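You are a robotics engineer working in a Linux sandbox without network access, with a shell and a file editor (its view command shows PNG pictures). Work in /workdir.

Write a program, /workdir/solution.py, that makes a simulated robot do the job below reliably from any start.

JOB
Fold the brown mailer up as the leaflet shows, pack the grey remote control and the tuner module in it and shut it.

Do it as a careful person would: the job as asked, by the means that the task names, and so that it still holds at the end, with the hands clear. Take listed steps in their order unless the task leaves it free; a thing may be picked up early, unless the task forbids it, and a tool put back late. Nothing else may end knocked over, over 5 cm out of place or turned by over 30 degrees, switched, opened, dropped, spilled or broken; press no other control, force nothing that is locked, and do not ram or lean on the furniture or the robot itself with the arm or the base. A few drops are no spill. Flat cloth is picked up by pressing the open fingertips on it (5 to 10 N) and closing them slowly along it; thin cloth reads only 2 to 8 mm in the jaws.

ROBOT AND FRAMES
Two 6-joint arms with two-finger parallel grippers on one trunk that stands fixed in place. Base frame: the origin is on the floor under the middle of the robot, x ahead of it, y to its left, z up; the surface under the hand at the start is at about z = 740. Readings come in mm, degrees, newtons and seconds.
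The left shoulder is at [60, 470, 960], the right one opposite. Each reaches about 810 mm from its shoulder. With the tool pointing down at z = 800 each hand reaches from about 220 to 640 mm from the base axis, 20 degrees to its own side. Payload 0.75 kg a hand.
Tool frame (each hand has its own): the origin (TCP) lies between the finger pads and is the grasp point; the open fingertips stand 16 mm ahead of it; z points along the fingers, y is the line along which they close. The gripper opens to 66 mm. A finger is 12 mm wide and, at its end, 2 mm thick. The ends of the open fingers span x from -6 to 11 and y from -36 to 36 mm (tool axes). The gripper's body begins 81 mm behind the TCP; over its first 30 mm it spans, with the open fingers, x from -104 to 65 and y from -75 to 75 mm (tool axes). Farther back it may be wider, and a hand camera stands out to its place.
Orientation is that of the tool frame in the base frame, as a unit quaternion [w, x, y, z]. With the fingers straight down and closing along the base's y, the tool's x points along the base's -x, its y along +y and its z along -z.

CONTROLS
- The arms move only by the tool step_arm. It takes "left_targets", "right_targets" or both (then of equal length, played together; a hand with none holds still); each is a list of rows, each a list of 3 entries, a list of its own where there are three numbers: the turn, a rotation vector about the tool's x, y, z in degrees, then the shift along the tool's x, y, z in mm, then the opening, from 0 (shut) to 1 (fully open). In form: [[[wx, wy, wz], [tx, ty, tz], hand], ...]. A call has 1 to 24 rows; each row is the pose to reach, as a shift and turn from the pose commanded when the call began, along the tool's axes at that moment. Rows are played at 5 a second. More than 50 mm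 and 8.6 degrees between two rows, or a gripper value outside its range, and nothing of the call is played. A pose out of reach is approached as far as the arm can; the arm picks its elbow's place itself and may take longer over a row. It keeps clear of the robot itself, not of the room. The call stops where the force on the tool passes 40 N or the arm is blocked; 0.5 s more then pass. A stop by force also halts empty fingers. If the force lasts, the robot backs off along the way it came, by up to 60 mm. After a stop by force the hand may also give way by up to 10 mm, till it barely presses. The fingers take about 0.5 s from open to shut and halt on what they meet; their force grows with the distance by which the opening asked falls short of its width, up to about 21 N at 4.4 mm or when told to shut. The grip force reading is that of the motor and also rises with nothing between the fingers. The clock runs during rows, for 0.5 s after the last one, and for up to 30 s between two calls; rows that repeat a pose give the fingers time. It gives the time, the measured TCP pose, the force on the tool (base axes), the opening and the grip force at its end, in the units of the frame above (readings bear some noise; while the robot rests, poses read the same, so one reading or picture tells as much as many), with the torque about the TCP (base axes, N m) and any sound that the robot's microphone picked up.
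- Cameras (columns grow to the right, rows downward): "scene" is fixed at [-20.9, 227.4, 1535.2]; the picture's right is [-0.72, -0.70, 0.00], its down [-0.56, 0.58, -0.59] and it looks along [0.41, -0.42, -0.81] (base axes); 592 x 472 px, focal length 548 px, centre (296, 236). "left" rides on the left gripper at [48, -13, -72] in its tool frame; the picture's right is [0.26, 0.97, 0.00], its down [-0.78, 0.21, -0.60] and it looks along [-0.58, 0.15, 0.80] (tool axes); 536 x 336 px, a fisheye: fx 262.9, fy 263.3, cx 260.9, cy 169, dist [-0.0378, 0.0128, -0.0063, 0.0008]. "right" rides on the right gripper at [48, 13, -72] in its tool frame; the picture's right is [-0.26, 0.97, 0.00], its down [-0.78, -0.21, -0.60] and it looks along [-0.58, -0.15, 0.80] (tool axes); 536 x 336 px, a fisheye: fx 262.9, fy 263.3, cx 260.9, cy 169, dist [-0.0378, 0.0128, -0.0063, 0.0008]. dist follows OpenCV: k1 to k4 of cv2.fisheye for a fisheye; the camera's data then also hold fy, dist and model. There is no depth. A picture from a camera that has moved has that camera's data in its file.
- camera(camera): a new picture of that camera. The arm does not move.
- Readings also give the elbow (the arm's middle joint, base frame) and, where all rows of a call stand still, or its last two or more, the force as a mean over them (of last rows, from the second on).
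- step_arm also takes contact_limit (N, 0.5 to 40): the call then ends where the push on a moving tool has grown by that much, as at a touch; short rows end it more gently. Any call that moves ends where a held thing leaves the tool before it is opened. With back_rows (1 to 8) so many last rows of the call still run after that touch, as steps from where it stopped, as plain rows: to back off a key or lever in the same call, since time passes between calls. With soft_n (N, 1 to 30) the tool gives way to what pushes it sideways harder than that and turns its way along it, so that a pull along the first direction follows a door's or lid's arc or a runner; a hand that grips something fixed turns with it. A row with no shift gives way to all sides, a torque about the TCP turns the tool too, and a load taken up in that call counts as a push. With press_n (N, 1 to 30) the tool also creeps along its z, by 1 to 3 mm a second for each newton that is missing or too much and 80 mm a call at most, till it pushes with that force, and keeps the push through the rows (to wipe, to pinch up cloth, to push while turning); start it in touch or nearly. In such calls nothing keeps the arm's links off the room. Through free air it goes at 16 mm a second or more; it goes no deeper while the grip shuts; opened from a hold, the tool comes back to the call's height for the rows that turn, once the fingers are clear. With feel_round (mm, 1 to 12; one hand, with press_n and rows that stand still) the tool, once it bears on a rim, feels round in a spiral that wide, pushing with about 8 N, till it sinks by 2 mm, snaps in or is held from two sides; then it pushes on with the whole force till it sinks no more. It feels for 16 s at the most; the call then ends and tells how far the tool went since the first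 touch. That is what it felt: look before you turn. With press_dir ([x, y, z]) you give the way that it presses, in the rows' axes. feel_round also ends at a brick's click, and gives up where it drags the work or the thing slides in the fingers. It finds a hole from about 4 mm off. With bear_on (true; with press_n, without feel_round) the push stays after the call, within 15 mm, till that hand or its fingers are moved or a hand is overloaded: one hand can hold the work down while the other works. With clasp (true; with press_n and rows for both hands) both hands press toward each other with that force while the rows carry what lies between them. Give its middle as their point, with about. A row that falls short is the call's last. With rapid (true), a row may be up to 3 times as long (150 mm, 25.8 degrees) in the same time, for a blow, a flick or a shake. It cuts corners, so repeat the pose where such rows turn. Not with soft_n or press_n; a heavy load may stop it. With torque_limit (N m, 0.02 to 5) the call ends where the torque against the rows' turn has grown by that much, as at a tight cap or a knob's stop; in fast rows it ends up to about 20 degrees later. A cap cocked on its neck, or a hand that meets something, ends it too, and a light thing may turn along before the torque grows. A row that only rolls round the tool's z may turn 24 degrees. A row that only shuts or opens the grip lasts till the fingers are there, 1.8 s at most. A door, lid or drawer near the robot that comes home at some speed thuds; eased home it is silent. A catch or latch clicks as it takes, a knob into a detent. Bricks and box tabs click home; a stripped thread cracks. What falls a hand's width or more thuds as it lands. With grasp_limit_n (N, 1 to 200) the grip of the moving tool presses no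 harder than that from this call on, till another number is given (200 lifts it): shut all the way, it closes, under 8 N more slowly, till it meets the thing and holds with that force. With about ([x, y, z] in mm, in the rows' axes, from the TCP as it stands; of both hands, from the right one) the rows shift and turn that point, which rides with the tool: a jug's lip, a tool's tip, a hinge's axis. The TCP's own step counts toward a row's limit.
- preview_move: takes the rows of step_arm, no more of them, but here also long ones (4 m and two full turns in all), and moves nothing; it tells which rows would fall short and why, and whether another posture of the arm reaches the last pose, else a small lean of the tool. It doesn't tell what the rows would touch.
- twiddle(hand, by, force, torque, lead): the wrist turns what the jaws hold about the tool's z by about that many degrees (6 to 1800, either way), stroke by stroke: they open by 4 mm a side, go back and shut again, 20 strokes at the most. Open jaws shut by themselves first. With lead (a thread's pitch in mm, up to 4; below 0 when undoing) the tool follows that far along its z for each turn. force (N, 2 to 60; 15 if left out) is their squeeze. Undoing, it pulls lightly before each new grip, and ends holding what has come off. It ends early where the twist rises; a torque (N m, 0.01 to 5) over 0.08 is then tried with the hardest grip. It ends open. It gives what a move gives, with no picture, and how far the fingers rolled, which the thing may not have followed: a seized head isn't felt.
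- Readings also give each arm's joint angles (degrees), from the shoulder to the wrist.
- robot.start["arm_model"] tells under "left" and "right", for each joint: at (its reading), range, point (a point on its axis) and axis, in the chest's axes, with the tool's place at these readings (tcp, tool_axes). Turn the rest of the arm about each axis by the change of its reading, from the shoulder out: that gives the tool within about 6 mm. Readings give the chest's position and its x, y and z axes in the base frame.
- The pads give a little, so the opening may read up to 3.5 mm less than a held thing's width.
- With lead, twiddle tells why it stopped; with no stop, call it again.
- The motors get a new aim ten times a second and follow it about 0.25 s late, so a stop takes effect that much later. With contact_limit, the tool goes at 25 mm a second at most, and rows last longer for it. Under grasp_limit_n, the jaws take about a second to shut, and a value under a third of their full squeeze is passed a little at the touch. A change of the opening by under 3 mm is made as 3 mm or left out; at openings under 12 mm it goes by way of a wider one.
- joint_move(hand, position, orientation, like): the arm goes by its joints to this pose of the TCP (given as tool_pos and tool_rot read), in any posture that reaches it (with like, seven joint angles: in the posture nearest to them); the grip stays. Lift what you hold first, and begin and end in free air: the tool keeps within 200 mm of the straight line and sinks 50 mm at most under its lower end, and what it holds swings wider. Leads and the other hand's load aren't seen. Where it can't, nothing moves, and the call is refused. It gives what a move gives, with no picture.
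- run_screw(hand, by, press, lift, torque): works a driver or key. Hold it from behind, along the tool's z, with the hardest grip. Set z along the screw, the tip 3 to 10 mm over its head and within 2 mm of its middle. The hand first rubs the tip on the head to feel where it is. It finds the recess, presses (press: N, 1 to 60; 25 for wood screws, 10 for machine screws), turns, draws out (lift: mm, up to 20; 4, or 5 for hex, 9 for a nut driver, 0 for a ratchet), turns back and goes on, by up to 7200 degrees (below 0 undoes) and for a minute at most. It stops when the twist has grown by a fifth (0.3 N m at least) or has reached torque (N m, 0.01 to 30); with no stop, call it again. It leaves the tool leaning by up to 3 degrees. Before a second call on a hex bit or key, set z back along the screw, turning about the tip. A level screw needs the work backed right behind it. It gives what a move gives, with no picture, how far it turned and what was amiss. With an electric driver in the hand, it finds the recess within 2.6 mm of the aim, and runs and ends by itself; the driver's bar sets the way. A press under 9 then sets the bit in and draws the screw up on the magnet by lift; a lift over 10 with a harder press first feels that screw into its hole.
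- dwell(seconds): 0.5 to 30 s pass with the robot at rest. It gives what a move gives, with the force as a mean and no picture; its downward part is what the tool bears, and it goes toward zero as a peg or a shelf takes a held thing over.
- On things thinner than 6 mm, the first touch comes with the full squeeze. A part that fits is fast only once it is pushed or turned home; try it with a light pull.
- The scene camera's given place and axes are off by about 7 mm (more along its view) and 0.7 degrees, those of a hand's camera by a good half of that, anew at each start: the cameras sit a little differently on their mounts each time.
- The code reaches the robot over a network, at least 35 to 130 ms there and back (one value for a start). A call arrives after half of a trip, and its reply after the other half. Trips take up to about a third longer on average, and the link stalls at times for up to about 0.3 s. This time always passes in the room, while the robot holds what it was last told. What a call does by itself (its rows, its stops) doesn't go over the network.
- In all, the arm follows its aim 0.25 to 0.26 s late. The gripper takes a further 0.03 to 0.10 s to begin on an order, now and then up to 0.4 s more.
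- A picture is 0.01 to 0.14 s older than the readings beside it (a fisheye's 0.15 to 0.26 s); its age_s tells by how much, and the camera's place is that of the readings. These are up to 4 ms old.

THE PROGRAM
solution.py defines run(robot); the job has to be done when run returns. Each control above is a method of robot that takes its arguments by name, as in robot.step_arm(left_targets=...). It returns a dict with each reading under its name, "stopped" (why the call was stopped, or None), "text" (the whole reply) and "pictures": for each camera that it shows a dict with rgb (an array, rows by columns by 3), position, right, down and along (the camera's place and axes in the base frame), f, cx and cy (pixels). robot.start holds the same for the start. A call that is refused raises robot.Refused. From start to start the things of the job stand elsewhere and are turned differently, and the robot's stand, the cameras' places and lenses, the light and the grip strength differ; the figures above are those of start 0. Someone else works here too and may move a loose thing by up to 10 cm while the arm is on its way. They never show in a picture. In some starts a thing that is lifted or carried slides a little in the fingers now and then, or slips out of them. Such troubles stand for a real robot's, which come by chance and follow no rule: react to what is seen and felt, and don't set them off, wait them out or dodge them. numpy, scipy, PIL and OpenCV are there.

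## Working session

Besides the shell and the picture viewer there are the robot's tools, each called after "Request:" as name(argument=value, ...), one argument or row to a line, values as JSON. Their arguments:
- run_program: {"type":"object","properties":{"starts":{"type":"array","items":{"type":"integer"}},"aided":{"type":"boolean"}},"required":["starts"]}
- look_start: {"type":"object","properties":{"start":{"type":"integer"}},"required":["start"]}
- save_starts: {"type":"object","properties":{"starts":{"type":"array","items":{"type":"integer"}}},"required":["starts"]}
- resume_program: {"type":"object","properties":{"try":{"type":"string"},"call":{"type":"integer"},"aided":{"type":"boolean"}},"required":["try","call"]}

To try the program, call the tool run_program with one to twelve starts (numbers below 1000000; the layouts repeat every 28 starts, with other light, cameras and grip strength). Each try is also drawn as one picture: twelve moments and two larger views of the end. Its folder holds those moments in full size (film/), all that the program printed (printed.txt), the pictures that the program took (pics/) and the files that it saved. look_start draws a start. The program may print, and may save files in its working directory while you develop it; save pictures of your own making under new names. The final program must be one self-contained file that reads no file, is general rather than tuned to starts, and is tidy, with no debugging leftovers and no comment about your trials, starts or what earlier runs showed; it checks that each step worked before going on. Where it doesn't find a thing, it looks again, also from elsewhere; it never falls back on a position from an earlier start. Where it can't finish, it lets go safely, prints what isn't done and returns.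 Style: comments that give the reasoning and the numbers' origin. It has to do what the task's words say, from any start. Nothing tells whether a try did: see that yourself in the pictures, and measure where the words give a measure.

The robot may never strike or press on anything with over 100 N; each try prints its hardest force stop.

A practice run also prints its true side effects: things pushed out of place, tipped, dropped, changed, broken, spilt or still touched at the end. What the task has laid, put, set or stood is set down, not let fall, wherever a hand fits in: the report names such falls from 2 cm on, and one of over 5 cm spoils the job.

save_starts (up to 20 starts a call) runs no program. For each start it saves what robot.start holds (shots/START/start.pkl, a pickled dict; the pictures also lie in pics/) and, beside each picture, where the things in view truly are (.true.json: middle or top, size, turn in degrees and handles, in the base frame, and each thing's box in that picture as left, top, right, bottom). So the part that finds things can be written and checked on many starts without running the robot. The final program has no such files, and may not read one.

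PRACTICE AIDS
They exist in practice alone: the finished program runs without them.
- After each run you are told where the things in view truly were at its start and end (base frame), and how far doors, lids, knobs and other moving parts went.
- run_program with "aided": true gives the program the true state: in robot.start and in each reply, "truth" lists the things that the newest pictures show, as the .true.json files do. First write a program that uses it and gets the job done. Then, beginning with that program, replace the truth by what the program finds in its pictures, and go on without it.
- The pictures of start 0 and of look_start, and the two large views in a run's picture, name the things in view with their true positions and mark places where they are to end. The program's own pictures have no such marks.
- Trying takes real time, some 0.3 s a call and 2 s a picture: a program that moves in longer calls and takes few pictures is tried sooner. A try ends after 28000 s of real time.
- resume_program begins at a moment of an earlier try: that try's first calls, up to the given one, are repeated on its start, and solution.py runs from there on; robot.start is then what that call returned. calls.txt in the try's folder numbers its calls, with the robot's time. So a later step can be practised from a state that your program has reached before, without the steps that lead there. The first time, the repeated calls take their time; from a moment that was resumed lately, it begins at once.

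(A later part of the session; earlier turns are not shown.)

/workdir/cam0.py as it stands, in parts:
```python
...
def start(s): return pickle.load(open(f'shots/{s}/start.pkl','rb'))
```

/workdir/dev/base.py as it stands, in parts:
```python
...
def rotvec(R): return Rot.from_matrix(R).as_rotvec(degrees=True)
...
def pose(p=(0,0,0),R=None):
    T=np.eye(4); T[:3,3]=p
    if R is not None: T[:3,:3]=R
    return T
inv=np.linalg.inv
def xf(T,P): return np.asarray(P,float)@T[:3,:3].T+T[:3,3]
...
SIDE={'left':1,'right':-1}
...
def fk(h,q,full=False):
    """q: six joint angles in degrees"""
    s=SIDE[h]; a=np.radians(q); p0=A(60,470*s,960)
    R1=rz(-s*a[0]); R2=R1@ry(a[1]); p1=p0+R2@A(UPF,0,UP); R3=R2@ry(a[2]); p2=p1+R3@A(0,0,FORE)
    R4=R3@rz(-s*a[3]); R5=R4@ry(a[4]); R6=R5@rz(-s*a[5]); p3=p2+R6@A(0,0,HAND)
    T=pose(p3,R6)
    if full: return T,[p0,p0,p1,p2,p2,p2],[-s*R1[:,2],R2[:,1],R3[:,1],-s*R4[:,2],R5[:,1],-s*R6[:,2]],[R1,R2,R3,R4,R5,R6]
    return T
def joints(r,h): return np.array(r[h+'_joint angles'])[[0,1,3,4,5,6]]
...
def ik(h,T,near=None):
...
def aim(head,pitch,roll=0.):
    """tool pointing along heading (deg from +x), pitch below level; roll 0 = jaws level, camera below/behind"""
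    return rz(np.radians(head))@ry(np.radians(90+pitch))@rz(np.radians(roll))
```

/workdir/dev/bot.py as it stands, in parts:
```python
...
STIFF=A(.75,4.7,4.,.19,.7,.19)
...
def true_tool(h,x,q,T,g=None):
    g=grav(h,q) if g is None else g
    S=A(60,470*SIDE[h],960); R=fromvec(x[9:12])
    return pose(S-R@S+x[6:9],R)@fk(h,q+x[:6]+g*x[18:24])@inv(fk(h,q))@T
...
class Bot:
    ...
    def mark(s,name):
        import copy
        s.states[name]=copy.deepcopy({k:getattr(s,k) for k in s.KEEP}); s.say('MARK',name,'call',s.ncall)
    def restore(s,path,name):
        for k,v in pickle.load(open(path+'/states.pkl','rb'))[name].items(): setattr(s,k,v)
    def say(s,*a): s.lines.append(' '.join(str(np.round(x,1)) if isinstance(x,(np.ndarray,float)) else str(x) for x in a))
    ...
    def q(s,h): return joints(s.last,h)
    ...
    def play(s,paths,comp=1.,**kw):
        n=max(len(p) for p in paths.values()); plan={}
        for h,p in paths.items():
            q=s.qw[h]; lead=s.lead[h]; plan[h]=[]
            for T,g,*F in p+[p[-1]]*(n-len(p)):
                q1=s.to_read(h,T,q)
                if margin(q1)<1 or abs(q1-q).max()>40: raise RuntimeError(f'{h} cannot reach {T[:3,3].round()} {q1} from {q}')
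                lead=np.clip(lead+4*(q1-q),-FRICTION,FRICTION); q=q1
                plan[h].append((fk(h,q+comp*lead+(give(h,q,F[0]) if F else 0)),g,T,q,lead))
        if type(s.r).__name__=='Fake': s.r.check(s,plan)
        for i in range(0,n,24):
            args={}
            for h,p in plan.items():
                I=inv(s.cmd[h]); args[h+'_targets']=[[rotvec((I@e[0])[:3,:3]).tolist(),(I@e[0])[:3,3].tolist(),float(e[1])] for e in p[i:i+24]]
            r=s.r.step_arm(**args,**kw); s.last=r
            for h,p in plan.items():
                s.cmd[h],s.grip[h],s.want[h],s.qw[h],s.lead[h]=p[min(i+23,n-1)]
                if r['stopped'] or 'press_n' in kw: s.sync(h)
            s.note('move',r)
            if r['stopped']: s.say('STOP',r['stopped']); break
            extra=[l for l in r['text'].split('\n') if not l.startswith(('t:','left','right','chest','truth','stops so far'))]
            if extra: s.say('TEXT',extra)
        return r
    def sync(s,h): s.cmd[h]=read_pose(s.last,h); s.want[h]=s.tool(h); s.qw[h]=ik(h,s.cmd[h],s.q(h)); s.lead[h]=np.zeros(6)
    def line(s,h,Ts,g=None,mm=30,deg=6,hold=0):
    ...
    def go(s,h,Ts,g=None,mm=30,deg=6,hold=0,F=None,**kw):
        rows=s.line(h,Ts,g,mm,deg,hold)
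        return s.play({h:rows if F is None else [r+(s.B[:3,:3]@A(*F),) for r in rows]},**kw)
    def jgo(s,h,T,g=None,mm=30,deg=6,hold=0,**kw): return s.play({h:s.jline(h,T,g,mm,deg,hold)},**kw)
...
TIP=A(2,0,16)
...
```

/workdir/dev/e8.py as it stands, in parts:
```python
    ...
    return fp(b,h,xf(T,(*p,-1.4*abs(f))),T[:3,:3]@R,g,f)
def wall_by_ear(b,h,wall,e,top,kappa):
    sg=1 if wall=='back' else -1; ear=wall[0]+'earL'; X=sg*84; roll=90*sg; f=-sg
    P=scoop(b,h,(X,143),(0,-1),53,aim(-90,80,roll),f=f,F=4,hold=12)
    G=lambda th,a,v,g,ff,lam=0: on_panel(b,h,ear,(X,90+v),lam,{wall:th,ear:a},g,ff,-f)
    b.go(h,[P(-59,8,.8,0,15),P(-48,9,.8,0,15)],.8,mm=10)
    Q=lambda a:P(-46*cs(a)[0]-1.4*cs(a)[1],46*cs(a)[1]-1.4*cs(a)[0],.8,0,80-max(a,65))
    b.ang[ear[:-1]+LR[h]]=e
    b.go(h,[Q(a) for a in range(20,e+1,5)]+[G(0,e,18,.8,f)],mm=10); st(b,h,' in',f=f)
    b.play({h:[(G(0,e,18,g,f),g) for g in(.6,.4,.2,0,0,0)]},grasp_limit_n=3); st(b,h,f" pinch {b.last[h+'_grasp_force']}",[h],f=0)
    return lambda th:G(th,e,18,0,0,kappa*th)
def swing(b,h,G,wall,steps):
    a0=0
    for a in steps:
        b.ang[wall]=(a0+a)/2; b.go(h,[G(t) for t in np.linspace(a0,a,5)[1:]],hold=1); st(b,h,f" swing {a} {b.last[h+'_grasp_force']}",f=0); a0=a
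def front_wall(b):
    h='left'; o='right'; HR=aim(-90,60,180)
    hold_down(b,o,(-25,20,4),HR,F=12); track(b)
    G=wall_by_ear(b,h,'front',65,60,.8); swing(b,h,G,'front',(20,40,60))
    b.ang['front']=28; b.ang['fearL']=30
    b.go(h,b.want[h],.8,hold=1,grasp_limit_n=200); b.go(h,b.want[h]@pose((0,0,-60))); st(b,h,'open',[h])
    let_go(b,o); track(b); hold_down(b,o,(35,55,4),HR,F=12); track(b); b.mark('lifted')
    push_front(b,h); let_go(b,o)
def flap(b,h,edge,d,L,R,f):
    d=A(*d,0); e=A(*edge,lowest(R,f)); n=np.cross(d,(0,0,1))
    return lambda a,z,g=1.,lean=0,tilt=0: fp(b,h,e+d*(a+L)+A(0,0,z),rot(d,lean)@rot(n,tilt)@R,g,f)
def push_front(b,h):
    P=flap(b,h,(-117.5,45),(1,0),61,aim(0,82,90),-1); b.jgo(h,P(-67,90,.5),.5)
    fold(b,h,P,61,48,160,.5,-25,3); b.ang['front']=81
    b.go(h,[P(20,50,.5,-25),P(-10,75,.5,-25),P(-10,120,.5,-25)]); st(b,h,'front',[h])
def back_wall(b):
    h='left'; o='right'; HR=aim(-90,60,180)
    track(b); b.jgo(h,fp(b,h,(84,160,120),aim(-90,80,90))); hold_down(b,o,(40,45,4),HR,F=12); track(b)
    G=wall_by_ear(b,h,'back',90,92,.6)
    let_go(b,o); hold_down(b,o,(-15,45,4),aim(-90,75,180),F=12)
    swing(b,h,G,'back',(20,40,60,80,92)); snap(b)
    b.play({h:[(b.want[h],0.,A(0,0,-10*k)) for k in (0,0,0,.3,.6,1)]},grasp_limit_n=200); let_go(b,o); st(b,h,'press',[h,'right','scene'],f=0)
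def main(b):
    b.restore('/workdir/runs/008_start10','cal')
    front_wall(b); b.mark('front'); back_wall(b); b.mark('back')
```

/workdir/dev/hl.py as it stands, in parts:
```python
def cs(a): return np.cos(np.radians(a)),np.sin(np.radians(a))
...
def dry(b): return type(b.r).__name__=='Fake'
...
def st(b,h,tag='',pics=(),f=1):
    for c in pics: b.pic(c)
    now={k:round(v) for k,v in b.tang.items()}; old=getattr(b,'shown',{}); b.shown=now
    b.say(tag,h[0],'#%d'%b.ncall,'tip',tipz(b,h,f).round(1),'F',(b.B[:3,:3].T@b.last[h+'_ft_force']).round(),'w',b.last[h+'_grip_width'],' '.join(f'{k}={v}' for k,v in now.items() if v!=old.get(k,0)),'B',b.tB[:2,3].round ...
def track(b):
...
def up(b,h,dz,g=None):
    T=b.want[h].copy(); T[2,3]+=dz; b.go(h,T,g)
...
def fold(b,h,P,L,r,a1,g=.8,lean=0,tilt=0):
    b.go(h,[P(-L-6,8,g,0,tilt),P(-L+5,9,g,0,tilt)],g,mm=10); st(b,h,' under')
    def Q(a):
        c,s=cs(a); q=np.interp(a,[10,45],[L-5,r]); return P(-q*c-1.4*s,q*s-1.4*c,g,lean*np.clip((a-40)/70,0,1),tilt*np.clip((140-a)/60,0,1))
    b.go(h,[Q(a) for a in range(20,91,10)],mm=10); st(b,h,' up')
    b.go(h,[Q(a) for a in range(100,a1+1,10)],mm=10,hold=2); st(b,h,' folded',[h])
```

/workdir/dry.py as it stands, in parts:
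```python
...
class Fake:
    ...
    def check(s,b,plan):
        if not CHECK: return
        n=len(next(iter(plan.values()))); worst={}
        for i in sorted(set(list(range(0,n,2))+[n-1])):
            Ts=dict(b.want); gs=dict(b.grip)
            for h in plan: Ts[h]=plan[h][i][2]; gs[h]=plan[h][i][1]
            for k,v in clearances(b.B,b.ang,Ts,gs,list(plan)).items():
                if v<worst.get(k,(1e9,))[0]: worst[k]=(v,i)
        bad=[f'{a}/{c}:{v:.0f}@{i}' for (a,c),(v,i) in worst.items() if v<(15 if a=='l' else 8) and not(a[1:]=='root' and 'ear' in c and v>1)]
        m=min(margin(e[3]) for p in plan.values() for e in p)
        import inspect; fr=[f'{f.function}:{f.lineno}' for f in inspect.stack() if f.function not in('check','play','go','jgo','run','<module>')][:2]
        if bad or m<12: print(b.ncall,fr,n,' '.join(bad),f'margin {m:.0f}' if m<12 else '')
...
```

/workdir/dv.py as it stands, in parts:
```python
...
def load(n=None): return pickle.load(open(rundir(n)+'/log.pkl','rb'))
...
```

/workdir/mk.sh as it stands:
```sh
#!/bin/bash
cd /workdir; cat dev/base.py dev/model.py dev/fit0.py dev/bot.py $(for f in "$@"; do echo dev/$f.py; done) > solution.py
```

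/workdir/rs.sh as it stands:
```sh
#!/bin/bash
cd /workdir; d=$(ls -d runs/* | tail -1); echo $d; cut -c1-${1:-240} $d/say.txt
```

Request:
resume_program(
  try="008_start10",
  call=42,
  aided=true,
)

```text
start 10: the program ran to its end; ended at 208 s after 73 calls; force stops 0; side effects: none; picture: runs/021_start10/film.png
truly, at the start (base frame, mm): brown mailer middle [372.0, -4.0, 741.0], turned -90.0 degrees; grey remote control middle [371.0, -353.0, 749.0], turned 87.0 degrees; brown mailer inside top [376.0, -3.0, 743.0], turned -90.0 degrees; tuner module middle [395.0, 300.0, 748.0], turned 51.0 degrees; brown mailer right front ear middle [287.0, -119.0, 741.0], turned to -0.0 degrees (shut 90.0, open 0.0); brown mailer right outer wall middle [372.0, -128.0, 741.0], turned to -0.0 degrees (shut 90.0, open 0.0); brown mailer right wall top middle [373.0, -161.0, 741.0], turned to 0.0 degrees (shut 90.0, open 0.0); brown mailer right inner wall middle [373.0, -195.0, 741.0], turned to 0.0 degrees (shut 90.0, open 0.0); brown mailer left front ear middle [285.0, 111.0, 741.0], turned to -0.0 degrees (shut 90.0, open 0.0); brown mailer front wall middle [285.0, -4.0, 741.0], turned to 0.0 degrees (shut 90.0, open 0.0); brown mailer left outer wall middle [371.0, 120.0, 741.0], turned to -0.0 degrees (shut 90.0, open 0.0); brown mailer right back ear middle [458.0, -118.0, 741.0], turned to 0.0 degrees (shut 90.0, open 0.0); brown mailer left wall top middle [370.0, 154.0, 741.0], turned to 0.0 degrees (shut 90.0, open 0.0); brown mailer left inner wall middle [370.0, 188.0, 741.0], turned to 0.0 degrees (shut 90.0, open 0.0); brown mailer back wall middle [459.0, -3.0, 741.0], turned to -0.0 degrees (shut 90.0, open 0.0); brown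 mailer left back ear middle [456.0, 112.0, 741.0], turned to 0.0 degrees (shut 90.0, open 0.0)
truly, at the end (base frame, mm): brown mailer middle [376.0, -2.0, 741.0], turned -91.0 degrees; grey remote control middle [371.0, -353.0, 749.0], turned 87.0 degrees; brown mailer inside top [380.0, -2.0, 743.0], turned -91.0 degrees; tuner module middle [395.0, 300.0, 748.0], turned 51.0 degrees; brown mailer left outer wall middle [378.0, 122.0, 742.0], turned to 0.0 degrees (shut 90.0, open 0.0); brown mailer left wall top middle [378.0, 155.0, 742.0], turned to -0.0 degrees (shut 90.0, open 0.0); brown mailer left back ear middle [463.0, 112.0, 742.0], turned to 0.1 degrees (shut 90.0, open 0.0); brown mailer left front ear middle [292.0, 108.0, 757.0], turned to 38.6 degrees (shut 90.0, open 0.0); brown mailer left inner wall middle [378.0, 189.0, 742.0], turned to -0.0 degrees (shut 90.0, open 0.0); brown mailer right outer wall middle [375.0, -126.0, 742.0], turned to 0.0 degrees (shut 90.0, open 0.0); brown mailer front wall middle [290.0, -2.0, 742.0], turned to 0.7 degrees (shut 90.0, open 0.0); brown mailer back wall middle [463.0, -3.0, 741.0], turned to 0.0 degrees (shut 90.0, open 0.0); brown mailer right front ear middle [290.0, -116.0, 742.0], turned to 0.0 degrees (shut 90.0, open 0.0); brown mailer right wall top middle [375.0, -160.0, 742.0], turned to -0.0 degrees (shut 90.0, open 0.0); brown mailer right back ear middle [461.0, -118.0, 742.0], turned to 0.0 degrees (shut 90.0, open 0.0); brown mailer right inner wall middle [374.0, -194.0, 742.0], turned to -0.0 degrees (shut 90.0, open 0.0)
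truly, parts that move: brown mailer right front ear turns from 90 (shut) to 0 (open) degrees: -0 at the start, -0 to -0 on the way, 0 at the end; brown mailer right outer wall turns from 90 (shut) to 0 (open) degrees: -0 at the start, -0 to -0 on the way, 0 at the end; brown mailer right wall top turns from 90 (shut) to 0 (open) degrees: 0 at the start, 0 to 0 on the way, -0 at the end; brown mailer right inner wall turns from 90 (shut) to 0 (open) degrees: 0 at the start, 0 to 0 on the way, -0 at the end; brown mailer left front ear turns from 90 (shut) to 0 (open) degrees: -0 at the start, -0 to 75.8 on the way, 38.6 at the end; brown mailer front wall turns from 90 (shut) to 0 (open) degrees: 0 at the start, 0 to 12.1 on the way, 0.7 at the end; brown mailer left outer wall turns from 90 (shut) to 0 (open) degrees: -0 at the start, -0 to 0.1 on the way, 0 at the end; brown mailer right back ear turns from 90 (shut) to 0 (open) degrees: 0 at the start, 0 to 0 on the way, 0 at the end
```

```bash
cd /workdir; ./rs.sh 150
```

```text
runs/021_start10
hold r #45 tip [-26.8  19.5   5.4] F [-3. -3. 20.] w 0.0  B [372.  -3.] 0
scoop l #48 tip [-85.2 145.1  -0.1] F [-3.  5.  2.] w 66.1  B [372.  -3.] 0
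 shut l #49 tip [-84.7 143.9  -0.7] F [-5. 16.  9.] w 61.9  B [372.  -3.] 0
 12 3.4 l #50 tip [-85.  143.    5.5] F [ 0.  8. -6.] w 59.9 fearL=6 B [373.  -3.] 1
 21 4.6 l #51 tip [-84.7 141.3  13.6] F [-1.  8. -5.] w 59.9 fearL=16 B [373.  -3.] 1
 36 4.1 l #52 tip [-84.8 135.5  27.2] F [-2.  9. -1.] w 59.9 fearL=32 B [373.  -3.] 1
 54 2.6 l #53 tip [-84.7 119.   44.3] F [-3.  9.  7.] w 59.4 fearL=58 B [373.  -3.] 1
 off l #56 tip [-85.  150.4  48.7] F [ 4. -7. -4.] w 66.1 fearL=25 B [373.  -3.] 1
 in l #58 tip [-83.4 101.4  15.1] F [-2.  6.  4.] w 53.5 fearL=63 B [373.  -3.] 1
 pinch 0.5 l #60 tip [-85.4  99.4  15.1] F [ 2. -2. -6.] w 30.2 fearL=44 B [373.  -3.] 1
 swing 20 16.9 l #61 tip [-78.2  99.   24.3] F [-1.  4.  0.] w 3.4 fearL=69 front=2 B [373.  -3.] 1
 swing 40 4.2 l #62 tip [-74.1  99.2  27.1] F [-7.  6. -0.] w 5.0 fearL=71 front=8 B [374.  -3.] 0
 swing 60 3.8 l #63 tip [-66.7  97.5  29.1] F [-9.  9.  3.] w 7.0 fearL=76 front=12 B [376.  -4.] -1
open l #66 tip [-58.6 140.3  82.3] F [ 2. -1. -4.] w 52.4 fearL=39 front=1 B [376.  -4.] -1
hold r #71 tip [35.3 55.7  5.3] F [-4. -4. 22.] w 0.0  B [376.  -3.] -1
MARK lifted call 71
 under l #73 tip [-89.7  45.4  29.9] F [-0.  0.  2.] w 33.3  B [376.  -3.] -1
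 up l #74 tip [-37.9  49.9  61.9] F [ 4. -8. -5.] w 33.3  B [376.  -3.] -1
 folded l #76 tip [ 6.3 48.1 31.3] F [-4.  4.  2.] w 33.3  B [376.  -3.] -1
front l #78 tip [-48.   46.6 131.8] F [ 1. -1. -4.] w 33.3  B [376.  -3.] -1
MARK front call 80
hold r #84 tip [37.5 43.3  5.6] F [-6. -4. 21.] w 0.0  B [377.  -3.] -1
scoop l #87 tip [ 67.4 142.8   8.5] F [-6.  6.  2.] w 66.1  B [377.  -3.] -1
 shut l #88 tip [ 57.  115.4  12.4] F [-5.  6.  2.] w 47.9  B [377.  -2.] -1
 12 0.0 l #89 tip [56.1 91.3 23.5] F [ 3. -2. -4.] w 0.0  B [377.  -2.] -1
 21 0.0 l #90 tip [55.9 90.5 29.9] F [ 4. -2. -5.] w 0.0  B [377.  -2.] -1
 36 0.1 l #91 tip [56.8 87.2 39.7] F [ 1. -0. -5.] w 0.0  B [377.  -2.] -1
 54 0.0 l #92 tip [59.6 78.4 55.1] F [-7.  6.  1.] w 0.0  B [377.  -2.] -1
 off l #95 tip [ 67.3 150.4  53.4] F [ 9. -7. -3.] w 66.1  B [377.  -2.] -1
 in l #97 tip [64.7 93.  24.5] F [-7.  8.  4.] w 52.9  B [377.  -2.] -1
 pinch 0.0 l #99 tip [68.2 92.4 21.5] F [ 5. -6. -3.] w 28.6  B [377.  -2.] -1
hold r #104 tip [-17.2  44.8   4.2] F [-1.  1. 19.] w 0.0  B [377.  -2.] -1
 swing 20 11.5 l #105 tip [57.9 88.8 30.5] F [ 8. -9. -3.] w 0.0  B [377.  -2.] -1
 swing 40 11.6 l #106 tip [48.1 89.2 36.7] F [ 6. -8. -4.] w 0.0  B [377.  -2.] -1
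 swing 60 11.6 l #107 tip [37.9 88.8 38.8] F [ 5. -7. -4.] w 0.0  B [377.  -2.] -1
 swing 80 11.4 l #108 tip [26.8 88.9 37.8] F [ 5. -7. -4.] w 0.0  B [377.  -2.] -1
 swing 92 11.5 l #109 tip [22.3 90.  36.4] F [ 1. -1.  2.] w 0.0  B [377.  -2.] -1
press l #115 tip [10.2 99.8 19.5] F [-0.  0.  1.] w 0.0  B [376.  -2.] -1
MARK back call 115
```

```bash
cd /workdir; cat > dq.py <<'E'
from dv import *
np.set_printoptions(suppress=True,linewidth=200,precision=1)
h=sys.argv[1]; a,b_=int(sys.argv[2]),int(sys.argv[3])
for e in load(int(sys.argv[4]) if len(sys.argv)>4 else None):
    if e['kind']!='move' or not a<=e['ncall']<=b_: continue
    r=e['r']; q=joints(r,h); T=e['want'][h]; x=e['x'][h]; R=T
    for _ in range(4): qq=ik(h,R); R=R@inv(true_tool(h,x,qq,R))@T
    print(e['ncall'],'t',r['t'],'q',q.round(),'dq',ik(h,R)-q)
E
python3 dq.py left 55 88; python3 - <<'E'
import pickle
s=pickle.load(open('/workdir/shots/10/start.pkl','rb'))
print([ (j['range']) for j in s['arm_model']['left']['joints']] if 'joints' in s['arm_model']['left'] else s['arm_model']['left'])
E
```

```text
55 t 115.7 q [ 56.  23. 110.   6.  36.  50.] dq [ 0.1 -0.2  0.1 -0.4 -0.3  0.3]
57 t 117.7 q [ 52.  25. 121.  43.  17.  10.] dq [-0.3  0.1 -0.   0.7 -0.4 -1.1]
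58 t 120.9 q [ 55.  28. 114.  34.  19.  22.] dq [ 0.1 -0.1 -0.1  0.2  0.1 -0.2]
59 t 122.8 q [ 53.  28. 118.  42.  17.  12.] dq [-0.1 -0.3 -0.1 -0.4  0.1  0.1]
61 t 124.7 q [ 52.  27. 115.  35.  23.  25.] dq [-0.  -0.1  0.   0.7 -0.4  0.6]
62 t 126.3 q [ 51.  29. 110.  28.  30.  39.] dq [-0.5 -0.4 -0.3  0.4 -0.5 -0. ]
63 t 128.0 q [ 50.  32. 103.  23.  40.  50.] dq [-0.9 -0.4 -0.4 -0.2 -0.6  0.5]
64 t 129.2 q [ 49.  32. 102.  23.  40.  51.] dq [ 0.2 -0.4  0.2 -0.2 -0.4  0. ]
65 t 130.4 q [ 47.  24. 103.  20.  47.  52.] dq [ 0.1 -0.2 -0.3 -0.3 -0.   0.2]
67 t 131.8 q [ 47.  24. 102.  20.  47.  53.] dq [ 0.1 -0.2 -0.2 -0.2 -0.2  0.1]
68 t 133.1 q [ 47.  24. 102.  20.  47.  53.] dq [ 0.1 -0.1 -0.2 -0.2 -0.2  0.1]
69 t 134.5 q [ 47.  24. 102.  20.  47.  53.] dq [ 0.1 -0.1 -0.1 -0.2 -0.2  0.1]
70 t 136.2 q [ 47.  24. 102.  20.  47.  53.] dq [ 0.1 -0.1 -0.1 -0.2 -0.2  0.1]
71 t 137.6 q [ 47.  24. 102.  20.  47.  53.] dq [ 0.1  0.  -0.1 -0.2 -0.2  0.1]
72 t 142.3 q [ 70.  30.  89. -12.  55. -17.] dq [-0.2 -0.2 -0.   0.2 -0.3 -0.4]
73 t 144.6 q [ 70.  37.  93. -17.  45. -13.] dq [-1.1  2.2 -0.7 -0.9 -2.  -0. ]
74 t 146.8 q [ 60.  29. 102.  -4.  27. -30.] dq [-1.4  2.  -1.3  1.  -1.8 -1.8]
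75 t 149.3 q [ 52.  35.  99.  20.  21. -57.] dq [-1.2  2.4 -2.2  0.8 -0.9 -1.8]
77 t 151.2 q [ 59.  19. 104.   9.  31. -41.] dq [-1.5  1.6 -0.5  0.6 -2.1 -1.5]
79 t 152.7 q [ 59.  19. 104.   9.  31. -41.] dq [-1.5  1.6 -0.5  0.7 -2.2 -1.5]
80 t 153.9 q [ 59.  19. 104.   9.  31. -41.] dq [-1.5  1.7 -0.4  0.7 -2.2 -1.5]
81 t 157.8 q [  37.   29.   83.    6.   60. -149.] dq [-0.6  2.3 -2.3 -0.6 -1.  -0.2]
82 t 158.6 q [  37.   29.   83.    6.   60. -149.] dq [-0.6  2.2 -2.2 -0.6 -1.1 -0.2]
83 t 160.5 q [  37.   29.   83.    6.   60. -149.] dq [-0.6  2.2 -2.2 -0.6 -1.1 -0.2]
84 t 161.9 q [  37.   29.   83.    6.   60. -149.] dq [-0.6  2.2 -2.1 -0.6 -1.1 -0.2]
85 t 163.0 q [  42.   36.   77.    6.   58. -145.] dq [-1.2  2.6 -2.8 -0.4 -0.5 -0.4]
86 t 164.6 q [  42.   43.   80.    7.   48. -146.] dq [-1.   2.6 -3.2 -0.3 -0.1 -0.3]
87 t 166.7 q [  42.   45.   78.    7.   48. -146.] dq [-1.2  2.3 -2.6 -0.4 -0.7 -0.8]
88 t 168.0 q [  44.   45.   78.    8.   48. -145.] dq [-2.7  2.5 -2.6 -2.  -0.2 -0.7]
{'at': [60.04, 11.85, 0.0, 72.83, -0.05, 96.18, 59.81], 'range': [[-175.0, 175.0], [-104.0, 70.0], [0.0, 0.0], [2.0, 178.0], [-175.0, 175.0], [-105.0, 126.0], [-175.0, 175.0]], 'point': [[60.0, 470.0, -48.1], [60.0, 470.0, 0.0], [60.0, 470.0, 0.0], [119.9, 366.2, 281.4], [219.3, 193.6, 299.9], [269.1, 107.4, 309.2], [268.4, 108.8, 204.5]], 'axis': [[0.0, 0.0, -1.0], [0.8663, 0.4995, 0.0], [0.0, 0.0, 0.0], [0.8663, 0.4995, 0.0], [-0.4973, 0.8626, -0.0928], [0.8663, 0.4995, 0.0008], [0.0068, -0.0133, 0.9999]], 'slides': [False, False, False, False, False, False, False], 'tcp': [267.8, 110.0, 109.5], 'tool_axes': [[-1.0, 0.0031, 0.006], [0.0032, 0.9999, 0.0133], [-0.006, 0.0133, -0.9999]]}
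```

```bash
cd /workdir; ls runs/021_start10; grep -n -A3 '^73\b' runs/021_start10/calls.txt | cut -c1-300 | head; python3 - <<'E'
from dv import *
for e in load(21):
    if e['ncall'] in(72,73): print({k:v for k,v in e['r'].items() if k not in('truth','pictures') and not k.startswith('right')})
E
```

```text
calls.txt
film
film.png
log.pkl
pics
printed.txt
say.txt
solution.py
states.pkl
73:73 144.6 s step_arm
74-74 146.8 s step_arm
75-75 149.3 s step_arm
76-76 149.4 s camera
{'stopped': None, 't': 142.3, 'left_tool_pos': [261.1, 28.3, 845.0], 'left_tool_rot': [0.083, 0.726, 0.68, 0.062], 'left_ft_force': [-2.9, 6.8, 0.8], 'left_torque': [-0.07, 0.08, 0.02], 'left_grip_width': 33.3, 'left_grasp_force': 0.1, 'left_joint angles': [69.7, 30.3, 0.0, 89.4, -12.5, 55.0, -17.4], 'left_elbow': [130.0, 280.1, 1189.1], "left joints allow a turn about the tool's z of": [150.0, -190.0], 'chest position': [-0.2, 0.1, 960.0], 'chest axes': [[1.0, 0.0, 0.0004], [0.0, 1.0, 0.0], [-0.0004, 0.0, 1.0]]}
{'stopped': None, 't': 144.6, 'left_tool_pos': [260.5, 28.5, 780.8], 'left_tool_rot': [0.096, 0.729, 0.674, 0.07], 'left_ft_force': [-0.4, 0.2, 2.5], 'left_torque': [0.15, 0.09, 0.08], 'left_grip_width': 33.3, 'left_grasp_force': 0.1, 'left_joint angles': [70.4, 36.7, 0.0, 92.6, -16.8, 44.9, -12.7], 'left_elbow': [136.0, 256.3, 1165.0], 'left hand out of reach, approached as far as the arm can': "row 8 (row 8: the arm would meet the robot's body; short by 7.0 mm and 0.0 degrees)", "left joints allow a turn about the tool's z of": [0.0, -150.0], 'chest position': [-0.2, 0.1, 960.0], 'chest axes': [[1.0, 0.0, 0.0004], [0.0, 1.0, 0.0], [-0.0004, 0.0, 1.0]]}
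```

```bash
cd /workdir; python3 - <<'E'
from dv import *
import collections
K=collections.Counter()
for d in sorted(glob.glob('runs/*/log.pkl')):
    try: L=pickle.load(open(d,'rb'))
    except Exception as e: continue
    for e in L:
        if not isinstance(e,dict) or 'r' not in e: continue
        for k,v in e['r'].items():
            K[k]+=1
            if 'reach' in k: print(d[5:8],e.get('ncall'),k[:5],v[:110])
print([k for k in K if not k.startswith(('left_','right_'))])
E
```

```text
004 None left  row 6 (row 6: joint 6 at its end (1 is at the shoulder); short by 2.0 mm and 7.0 degrees)
004 None left  row 1 (row 1: joint 6 at its end (1 is at the shoulder); short by 1.0 mm and 6.0 degrees)
004 None left  row 1 (row 1: joint 6 at its end (1 is at the shoulder); short by 1.0 mm and 6.0 degrees)
004 None left  row 1 (row 1: joint 6 at its end (1 is at the shoulder); short by 25.0 mm and 3.0 degrees)
004 None left  row 2 (row 2: joint 6 at its end (1 is at the shoulder); short by 12.0 mm and 3.0 degrees)
004 None left  row 1 (row 1: joint 6 at its end (1 is at the shoulder); short by 1.0 mm and 6.0 degrees)
004 None left  row 1 (row 1: joint 6 at its end (1 is at the shoulder); short by 1.0 mm and 6.0 degrees)
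004 None left  row 10 (row 10: joint 6 at its end (1 is at the shoulder); short by 1.0 mm and 3.0 degrees)
004 None left  row 3 (row 3: the arm is stretched; short by 5.0 mm and 2.0 degrees)
004 None right row 6 (row 6: joint 6 at its end (1 is at the shoulder); short by 1.0 mm and 7.0 degrees)
004 None right row 10 (row 10: joint 6 at its end (1 is at the shoulder); short by 1.0 mm and 3.0 degrees)
004 None right row 3 (row 3: the arm is stretched; short by 4.0 mm and 1.0 degrees)
011 82 right row 4 (row 4: the arm would meet the robot's body; short by 11.0 mm and 1.0 degrees)
019 49 right row 3 (row 3: the arm would meet the other arm; short by 11.0 mm and 1.0 degrees)
021 73 left  row 8 (row 8: the arm would meet the robot's body; short by 7.0 mm and 0.0 degrees)
['stopped', 't', "left joints allow a turn about the tool's z of", "right joints allow a turn about the tool's z of", 'chest position', 'chest axes', 'truth', 'pictures', 'taken', 'left hand out of reach, approached as far as the arm can', 'stops so far', 'stopped in row 7 (left hand)', 'right hand out of reach, approached as far as the arm can', 'stopped in row 10 (right hand)', 'stopped in row 2 (right hand)', 'stopped in row 3 (left hand)', 'stopped in row 2 (left hand)']
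```

```bash
cd /workdir; python3 - <<'E'
s=open('dev/bot.py').read()
s=s.replace("""            extra=[l for l in r['text'].split('\\n') if not l.startswith(('t:','left','right','chest','truth','stops so far'))]
            if extra: s.say('TEXT',extra)
""","""            for k in r:
                if 'out of reach' in k: raise RuntimeError(k[:5]+r[k])
                if 'sound' in k or 'heard' in k: s.say('SOUND',k,r[k])
            extra=[l for l in r['text'].split('\\n') if not l.startswith(('t:','left','right','chest','truth','stops so far'))]
            if extra: s.say('TEXT',extra)
""")
s=s.replace("    def sync(s,h):","""    def load(s,h):
        q=s.q(h); T,P,Ax,_=fk(h,q,True); qc=ik(h,s.cmd[h]); tq=(qc-q-s.lead[h])*STIFF; d=xf(T,TIP)-P[0]
        return -SIDE[h]*tq[0]/np.hypot(*d[:2])*1000,tq
    def sync(s,h):""")
open('dev/bot.py','w').write(s)
s=open('dev/hl.py').read()
s=s.replace("'F',(b.B[:3,:3].T@b.last[h+'_ft_force']).round(),","'Ft %.1f'%b.load(h)[0],")
open('dev/hl.py','w').write(s)
s=open('dev/e8.py').read()
s=s.replace("for g in(.6,.4,.2,0,0,0)]},grasp_limit_n=3)","for g in(.6,.4,.2,0,0,0)]})")
s=s.replace("def wall_by_ear(b,h,wall,e,top,kappa):","def wall_by_ear(b,h,wall,e,top,kappa,l0=0):").replace("ff,lam=0: on_panel","ff,lam=l0: on_panel").replace("kappa*th","l0+kappa*th")
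s=s.replace("G=wall_by_ear(b,h,'front',65,60,.8); swing(b,h,G,'front',(20,40,60))","G=wall_by_ear(b,h,'front',65,60,0,8); swing(b,h,G,'front',(15,30,50))")
s=s.replace("aim(0,82,90),-1); b.jgo(h,P(-67,90,.5),.5)\n    fold(b,h,P,61,48,160,.5,-25,3)","aim(0,85,90),-1); b.jgo(h,P(-67,90,.5),.5)\n    fold(b,h,P,61,48,160,.5,-25,0)")
s=s.replace("b.go(h,[Q(a) for a in range(20,91,10)],mm=10); st(b,h,' up')","")
s=s.replace("    swing(b,h,G,'back'","    b.go(h,b.want[h],hold=2,grasp_limit_n=4); swing(b,h,G,'back'")
open('dev/e8.py','w').write(s)
s=open('dev/hl.py').read()
s=s.replace("    b.go(h,[Q(a) for a in range(20,91,10)],mm=10); st(b,h,' up')\n","    b.go(h,[Q(a) for a in range(20,61,10)],mm=10); st(b,h,' up'); b.go(h,[Q(a) for a in range(70,91,10)],mm=10); st(b,h,' up')\n")
open('dev/hl.py','w').write(s)
E
sed -i "s/if v<(15 if a=='l' else 8) and/if v<(15 if a=='l' or c=='deck' else 8) and/" dry.py
./mk.sh hl e8; python3 dry.py 10 8 cal
```

```text
56 ['wall_by_ear:381', 'front_wall:394'] 6  margin 10
57 ['wall_by_ear:384', 'front_wall:394'] 13  margin 2
['main:415', 'front_wall:394', 'wall_by_ear:385', 'play:219'] RuntimeError('left cannot reach [284.  90. 778.] [ 58.9741645   25.70641584 120.36137431  27.59811371   6.40864762  31.66512372] from [ 59.47863914  25.85068235 119.1672368   23.5563347    7.21396926  36.19247357]')
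```

```bash
cd /workdir; sed -i "s/'front',65,60,0,8); swing(b,h,G,'front',(15,30,50))/'front',75,60,0,5); swing(b,h,G,'front',(15,30,50))/" dev/e8.py; ./mk.sh hl e8; python3 dry.py 10 8 cal
```

```text
56 ['wall_by_ear:381', 'front_wall:394'] 6  margin 10
57 ['wall_by_ear:384', 'front_wall:394'] 15  margin 11
72 ['fold:368', 'push_front:404'] 11 lroot/deck:13@8 
96 ['wall_by_ear:381', 'back_wall:409'] 6  margin 6
97 ['wall_by_ear:384', 'back_wall:409'] 18  margin 9
dry ok 65 calls
```

Request:
resume_program(
  try="008_start10",
  call=42,
  aided=true,
)

```text
start 10: the program crashed; ended at 144 s after 31 calls; force stops 0; side effects: mailer is still touched; picture: runs/022_start10/film.png
truly, at the start (base frame, mm): brown mailer middle [372.0, -4.0, 741.0], turned -90.0 degrees; grey remote control middle [371.0, -353.0, 749.0], turned 87.0 degrees; brown mailer inside top [376.0, -3.0, 743.0], turned -90.0 degrees; tuner module middle [395.0, 300.0, 748.0], turned 51.0 degrees; brown mailer right front ear middle [287.0, -119.0, 741.0], turned to -0.0 degrees (shut 90.0, open 0.0); brown mailer right outer wall middle [372.0, -128.0, 741.0], turned to -0.0 degrees (shut 90.0, open 0.0); brown mailer right wall top middle [373.0, -161.0, 741.0], turned to 0.0 degrees (shut 90.0, open 0.0); brown mailer right inner wall middle [373.0, -195.0, 741.0], turned to 0.0 degrees (shut 90.0, open 0.0); brown mailer left front ear middle [285.0, 111.0, 741.0], turned to -0.0 degrees (shut 90.0, open 0.0); brown mailer front wall middle [285.0, -4.0, 741.0], turned to 0.0 degrees (shut 90.0, open 0.0); brown mailer left outer wall middle [371.0, 120.0, 741.0], turned to -0.0 degrees (shut 90.0, open 0.0); brown mailer right back ear middle [458.0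, -118.0, 741.0], turned to 0.0 degrees (shut 90.0, open 0.0); brown mailer left wall top middle [370.0, 154.0, 741.0], turned to 0.0 degrees (shut 90.0, open 0.0); brown mailer left inner wall middle [370.0, 188.0, 741.0], turned to 0.0 degrees (shut 90.0, open 0.0); brown mailer back wall middle [459.0, -3.0, 741.0], turned to -0.0 degrees (shut 90.0, open 0.0); brown mailer left back ear middle [456.0, 112.0, 741.0], turned to 0.0 degrees (shut 90.0, open 0.0)
truly, at the end (base frame, mm): brown mailer middle [375.0, -1.0, 741.0], turned -89.0 degrees; grey remote control middle [371.0, -353.0, 749.0], turned 87.0 degrees; brown mailer inside top [379.0, -1.0, 743.0], turned -89.0 degrees; tuner module middle [395.0, 300.0, 748.0], turned 51.0 degrees; brown mailer front wall middle [289.0, -2.0, 751.0], turned to 17.5 degrees (shut 90.0, open 0.0); brown mailer left front ear middle [295.0, 105.0, 769.0], turned to 49.8 degrees (shut 90.0, open 0.0); brown mailer right back ear middle [462.0, -115.0, 742.0], turned to 0.3 degrees (shut 90.0, open 0.0); brown mailer right outer wall middle [376.0, -125.0, 742.0], turned to 0.3 degrees (shut 90.0, open 0.0); brown mailer back wall middle [462.0, 0.0, 741.0], turned to 0.0 degrees (shut 90.0, open 0.0); brown mailer right wall top middle [376.0, -159.0, 742.0], turned to -0.0 degrees (shut 90.0, open 0.0); brown mailer right front ear middle [292.0, -116.0, 750.0], turned to 0.2 degrees (shut 90.0, open 0.0); brown mailer right inner wall middle [377.0, -192.0, 742.0], turned to -0.0 degrees (shut 90.0, open 0.0); brown mailer left outer wall middle [373.0, 123.0, 742.0], turned to 0.0 degrees (shut 90.0, open 0.0); brown mailer right lid wing middle [549.0, -103.0, 742.0], turned to 0.2 degrees (shut 90.0, open 0.0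); brown mailer lid middle [547.0, 1.0, 742.0], turned to 0.0 degrees (shut 90.0, open 0.0); brown mailer left wall top middle [373.0, 157.0, 742.0], turned to 0.0 degrees (shut 90.0, open 0.0)
truly, parts that move: brown mailer right front ear turns from 90 (shut) to 0 (open) degrees: -0 at the start, -0 to 0.2 on the way, 0.2 at the end; brown mailer right outer wall turns from 90 (shut) to 0 (open) degrees: -0 at the start, -0 to 0.4 on the way, 0.3 at the end; brown mailer right wall top turns from 90 (shut) to 0 (open) degrees: 0 at the start, 0 to 0 on the way, -0 at the end; brown mailer right inner wall turns from 90 (shut) to 0 (open) degrees: 0 at the start, 0 to 0 on the way, -0 at the end; brown mailer left front ear turns from 90 (shut) to 0 (open) degrees: -0 at the start, -0 to 77.5 on the way, 49.8 at the end; brown mailer front wall turns from 90 (shut) to 0 (open) degrees: 0 at the start, 0 to 44.1 on the way, 17.5 at the end; brown mailer left outer wall turns from 90 (shut) to 0 (open) degrees: -0 at the start, -0 to -0 on the way, 0 at the end; brown mailer right back ear turns from 90 (shut) to 0 (open) degrees: 0 at the start, 0 to 0.3 on the way, 0.3 at the end
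Traceback (most recent call last):
  File "solution.py", line 324, in run
    try: main(b)
         ~~~~^^^
  File "solution.py", line 415, in main
    front_wall(b); b.mark('front'); back_wall(b); b.mark('back')
    ~~~~~~~~~~^^^
  File "solution.py", line 398, in front_wall
    push_front(b,h); let_go(b,o)
    ~~~~~~~~~~^^^^^
  File "solution.py", line 404, in push_front
    fold(b,h,P,61,48,160,.5,-25,0); b.ang['front']=81
    ~~~~^^^^^^^^^^^^^^^^^^^^^^^^^^
  File "solution.py", line 368, in fold
    b.go(h,[P(-L-6,8,g,0,tilt),P(-L+5,9,g,0,tilt)],g,mm=10); st(b,h,' under')
    ~~~~^^^^^^^^^^^^^^^^^^^^^^^^^^^^^^^^^^^^^^^^^^^^^^^^^^^
  File "solution.py", line 260, in go
    return s.play({h:rows if F is None else [r+(s.B[:3,:3]@A(*F),) for r in rows]},**kw)
           ~~~~~~^^^^^^^^^^^^^^^^^^^^^^^^^^^^^^^^^^^^^^^^^^^^^^^^^^^^^^^^^^^^^^^^^^^^^^^
  File "solution.py", line 234, in play
    if 'out of reach' in k: raise RuntimeError(k[:5]+r[k])
                            ^^^^^^^^^^^^^^^^^^^^^^^^^^^^^^
RuntimeError: left row 9 (row 9: the arm would meet the robot's body; short by 4.0 mm and 0.0 degrees)
```

```bash
cd /workdir; ./rs.sh 150
```

```text
runs/022_start10
hold r #45 tip [-26.8  19.5   5.4] Ft -0.4 w 0.0  B [372.  -3.] 0
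scoop l #48 tip [-84.2 145.   -0. ] Ft -0.0 w 66.1  B [372.  -3.] 0
 shut l #49 tip [-83.6 143.9  -0.8] Ft -2.3 w 61.9  B [372.  -3.] 0
 12 3.5 l #50 tip [-84.  143.6   5.9] Ft -2.3 w 61.0 fearL=7 B [372.  -3.] 0
 21 4.3 l #51 tip [-84.2 142.2  13.5] Ft -2.5 w 60.8 fearL=16 B [372.  -3.] 0
 36 3.9 l #52 tip [-83.8 135.9  27.5] Ft -2.4 w 61.0 fearL=32 B [373.  -3.] 1
 54 2.8 l #53 tip [-83.8 119.9  44. ] Ft -1.5 w 60.5 fearL=58 B [373.  -3.] 1
 off l #56 tip [-84.6 150.3  48.7] Ft 0.0 w 65.5 fearL=25 B [373.  -3.] 1
 in l #58 tip [-82.9  98.4  18.1] Ft -0.4 w 52.9 fearL=75 B [373.  -3.] 1
 pinch 19.8 l #60 tip [-83.7  95.4  17.1] Ft -0.0 w 2.2 fearL=74 B [373.  -3.] 1
 swing 15 20.1 l #61 tip [-80.4  95.2  22.5] Ft 0.0 w 2.2 fearL=76 front=13 B [373.  -2.] 1
 swing 30 20.3 l #62 tip [-75.9  95.   26.4] Ft 0.7 w 2.0 front=25 B [373.  -2.] 1
 swing 50 20.2 l #63 tip [-66.2  94.8  30.4] Ft 0.9 w 2.2 fearL=78 front=44 B [373.  -2.] 1
open l #66 tip [-27.2 139.5  64.9] Ft -0.5 w 53.2 fearL=50 front=18 B [373.  -2.] 1
hold r #71 tip [35.7 55.7  5.6] Ft -0.4 w 0.0  B [375.  -1.] 1
MARK lifted call 71
```

```bash
cd /workdir; cat > dev/e9.py <<'E'
def free(b,h,T,g):
    I=inv(b.cmd[h]); U=T.copy(); U[0,3]+=60; U[2,3]+=40; rows=[[rotvec((I@X)[:3,:3]).tolist(),(I@X)[:3,3].tolist(),g] for X in(U,T)]
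    r=b.r.preview_move(**{h+'_targets':rows}); return r['text']
def main(b):
    b.restore('/workdir/runs/022_start10','lifted'); h='left'
    if not dry(b):
      b.say(free(b,h,pose((230,45,770),aim(0,90,90)),.5)[:400]); b.say(free(b,h,pose((300,45,770),aim(0,90,90)),.5)[:400])
      for name,R,g,y,z in [('v90',aim(0,90,90),.5,45,765),('v90g1',aim(0,90,90),1.,45,765),('v90y',aim(0,90,90),.5,120,765),('v90z',aim(0,90,90),.5,45,800),('p70',aim(0,70,90),.5,45,765),('cam',aim(0,90,0),.5,45,765),('blk',aim(-10,90,180),.5,100,765),('side',aim(-90,50,-90),.5,100,765)]:
        lo,hi=200,340
        for _ in range(5):
            x=(lo+hi)/2
            if 'body' in free(b,h,pose((x,y,z),R),g): lo=x
            else: hi=x
        b.say(name,lo,hi)
    P=flap(b,h,(-117.5,45),(1,0),61,aim(0,90,90),-1); b.jgo(h,P(-64,90,.5),.5)
    b.go(h,[P(-64,3,.5),P(-56,3,.5)],mm=10); st(b,h,'under',f=-1)
    def Q(a):
        c,s=cs(a); q=np.interp(a,[5,45],[56,48]); return P(-q*c-1.4*s,q*s-1.4*c,.5,-25*np.clip((a-40)/70,0,1))
    for a in range(20,161,20): b.go(h,[Q(a-10),Q(a)],mm=10,hold=1); st(b,h,f' {a}',f=-1)
    for a in range(140,60,-20): b.go(h,[Q(a+10),Q(a)],mm=10,hold=1); st(b,h,f' {a}',f=-1)
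    up(b,h,60); st(b,h,'front',[h]); b.mark('front')
E
python3 - <<'E'
s=open('/workdir/dev/e8.py').read(); s=s[:s.index('def main')]; open('/workdir/dev/e8b.py','w').write(s)
E
./mk.sh hl e8b e9; python3 dry.py 10 22 lifted
```

```text
dry ok 15 calls
```

Request:
resume_program(
  try="022_start10",
  call=71,
  aided=true,
)

```text
start 10: the program ran to its end; ended at 167 s after 58 calls; force stops 0; side effects: mailer is still touched; picture: runs/023_start10/film.png
truly, at the start (base frame, mm): brown mailer middle [372.0, -4.0, 741.0], turned -90.0 degrees; grey remote control middle [371.0, -353.0, 749.0], turned 87.0 degrees; brown mailer inside top [376.0, -3.0, 743.0], turned -90.0 degrees; tuner module middle [395.0, 300.0, 748.0], turned 51.0 degrees; brown mailer right front ear middle [287.0, -119.0, 741.0], turned to -0.0 degrees (shut 90.0, open 0.0); brown mailer right outer wall middle [372.0, -128.0, 741.0], turned to -0.0 degrees (shut 90.0, open 0.0); brown mailer right wall top middle [373.0, -161.0, 741.0], turned to 0.0 degrees (shut 90.0, open 0.0); brown mailer right inner wall middle [373.0, -195.0, 741.0], turned to 0.0 degrees (shut 90.0, open 0.0); brown mailer left front ear middle [285.0, 111.0, 741.0], turned to -0.0 degrees (shut 90.0, open 0.0); brown mailer front wall middle [285.0, -4.0, 741.0], turned to 0.0 degrees (shut 90.0, open 0.0); brown mailer left outer wall middle [371.0, 120.0, 741.0], turned to -0.0 degrees (shut 90.0, open 0.0); brown mailer right back ear middle [458.0, -118.0, 741.0], turned to 0.0 degrees (shut 90.0, open 0.0); brown mailer left wall top middle [370.0, 154.0, 741.0], turned to 0.0 degrees (shut 90.0, open 0.0); brown mailer left inner wall middle [370.0, 188.0, 741.0], turned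 to 0.0 degrees (shut 90.0, open 0.0); brown mailer back wall middle [459.0, -3.0, 741.0], turned to -0.0 degrees (shut 90.0, open 0.0); brown mailer left back ear middle [456.0, 112.0, 741.0], turned to 0.0 degrees (shut 90.0, open 0.0)
truly, at the end (base frame, mm): brown mailer middle [376.0, 0.0, 741.0], turned -90.0 degrees; grey remote control middle [371.0, -353.0, 749.0], turned 87.0 degrees; brown mailer inside top [380.0, 0.0, 743.0], turned -90.0 degrees; tuner module middle [395.0, 300.0, 748.0], turned 51.0 degrees; brown mailer right back ear middle [462.0, -115.0, 742.0], turned to 0.3 degrees (shut 90.0, open 0.0); brown mailer right outer wall middle [376.0, -124.0, 742.0], turned to 0.2 degrees (shut 90.0, open 0.0); brown mailer back wall middle [463.0, 0.0, 741.0], turned to 0.0 degrees (shut 90.0, open 0.0); brown mailer right wall top middle [376.0, -158.0, 742.0], turned to -0.0 degrees (shut 90.0, open 0.0); brown mailer left front ear middle [297.0, 106.0, 768.0], turned to 49.7 degrees (shut 90.0, open 0.0); brown mailer front wall middle [290.0, 0.0, 750.0], turned to 16.3 degrees (shut 90.0, open 0.0); brown mailer right inner wall middle [376.0, -191.0, 742.0], turned to -0.0 degrees (shut 90.0, open 0.0); brown mailer right front ear middle [292.0, -115.0, 750.0], turned to 0.2 degrees (shut 90.0, open 0.0); brown mailer right lid wing middle [549.0, -104.0, 742.0], turned to 0.2 degrees (shut 90.0, open 0.0); brown mailer left outer wall middle [376.0, 124.0, 742.0], turned to 0.2 degrees (shut 90.0, open 0.0); brown mailer lid middle [548.0, 0.0, 742.0], turned to -0.0 degrees (shut 90.0, open 0.0); brown mailer left wall top middle [376.0, 158.0, 742.0], turned to -0.0 degrees (shut 90.0, open 0.0)
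truly, parts that move: brown mailer right front ear turns from 90 (shut) to 0 (open) degrees: -0 at the start, -0 to 0.2 on the way, 0.2 at the end; brown mailer right outer wall turns from 90 (shut) to 0 (open) degrees: -0 at the start, -0 to 0.4 on the way, 0.2 at the end; brown mailer right wall top turns from 90 (shut) to 0 (open) degrees: 0 at the start, 0 to 0 on the way, -0 at the end; brown mailer right inner wall turns from 90 (shut) to 0 (open) degrees: 0 at the start, 0 to 0 on the way, -0 at the end; brown mailer left front ear turns from 90 (shut) to 0 (open) degrees: -0 at the start, -0 to 77.5 on the way, 49.7 at the end; brown mailer front wall turns from 90 (shut) to 0 (open) degrees: 0 at the start, 0 to 44.1 on the way, 16.3 at the end; brown mailer left outer wall turns from 90 (shut) to 0 (open) degrees: -0 at the start, -0 to 0.2 on the way, 0.2 at the end; brown mailer right back ear turns from 90 (shut) to 0 (open) degrees: 0 at the start, 0 to 0.3 on the way, 0.3 at the end
```

```bash
cd /workdir; ./rs.sh 200
```

```text
runs/023_start10
every row is in reach
every row is in reach
v90 226.2 230.6
v90g1 226.2 230.6
v90y 226.2 230.6
v90z 217.5 221.9
p70 274.4 278.8
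cam 200 204.4
blk 200 204.4
side 230.6 235.0
under l #73 tip [-121.6   43.5    4.4] Ft 1.4 w 34.2 fearL=50 front=3 B [375.  -1.] 1
 20 l #74 tip [-120.1   43.5   12.5] Ft 2.0 w 34.2 front=10 B [375.  -1.] 1
 40 l #75 tip [-94.7  48.1  25.8] Ft -0.6 w 33.3 front=16 B [376.   0.] 0
 60 l #76 tip [-82.6  46.6  36.2] Ft -0.1 w 33.3  B [376.   0.] 0
 80 l #77 tip [-68.   46.3  42.3] Ft -0.1 w 33.3  B [376.   0.] 0
 100 l #78 tip [-51.4  47.4  42.9] Ft -0.1 w 33.3  B [376.   0.] 0
 120 l #79 tip [-35.3  45.7  41.7] Ft -0.2 w 33.3  B [376.   0.] 0
 140 l #80 tip [-22.7  45.4  31.2] Ft -0.2 w 33.3  B [376.   0.] 0
 160 l #81 tip [-12.8  45.4  17.1] Ft -0.1 w 33.3  B [376.   0.] 0
 140 l #82 tip [-24.8  45.4  27.3] Ft 0.2 w 33.3  B [376.   0.] 0
 120 l #83 tip [-36.9  45.8  36.7] Ft 0.2 w 33.3  B [376.   0.] 0
 100 l #84 tip [-53.9  45.2  43.4] Ft 0.2 w 33.3  B [376.   0.] 0
 80 l #85 tip [-69.3  45.3  45.9] Ft 0.2 w 33.3  B [376.   0.] 0
front l #87 tip [-33.4  45.8 102.1] Ft 0.2 w 33.3  B [376.   0.] 0
MARK front call 87
```

```bash
cd /workdir; cat > dev/e9.py <<'E'
def main(b):
    b.restore('/workdir/runs/022_start10','lifted'); h='left'
    P=flap(b,h,(-117.5,45),(1,0),61,aim(0,75,90),-1); b.jgo(h,P(-68,90),1.)
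    b.go(h,P(-68,2),mm=15,hold=1); b.go(h,P(-56,2),mm=4); st(b,h,'under',f=-1)
    def Q(a):
        c,s=cs(a); q=np.interp(a,[5,45],[56,46]); return P(-q*c-1.4*s,q*s-1.4*c,1.,-25*np.clip((a-40)/70,0,1),-15*np.clip((a-40)/70,0,1))
    for a in range(15,166,15): b.go(h,[Q(a-10),Q(a-5),Q(a)],mm=10,hold=1); st(b,h,f' {a}',f=-1)
    for a in range(140,60,-20): b.go(h,[Q(a+10),Q(a)],mm=10,hold=1); st(b,h,f' {a}',f=-1)
    up(b,h,60); st(b,h,'front',[h]); b.mark('front')
E
sed -i "s/if v<(15 if a=='l' or c=='deck' else 8) and/if v<(15 if a=='l' else 8) and c!='deck' and/" dry.py
./mk.sh hl e8b e9; python3 dry.py 10 22 lifted
```

```text
dry ok 19 calls
```

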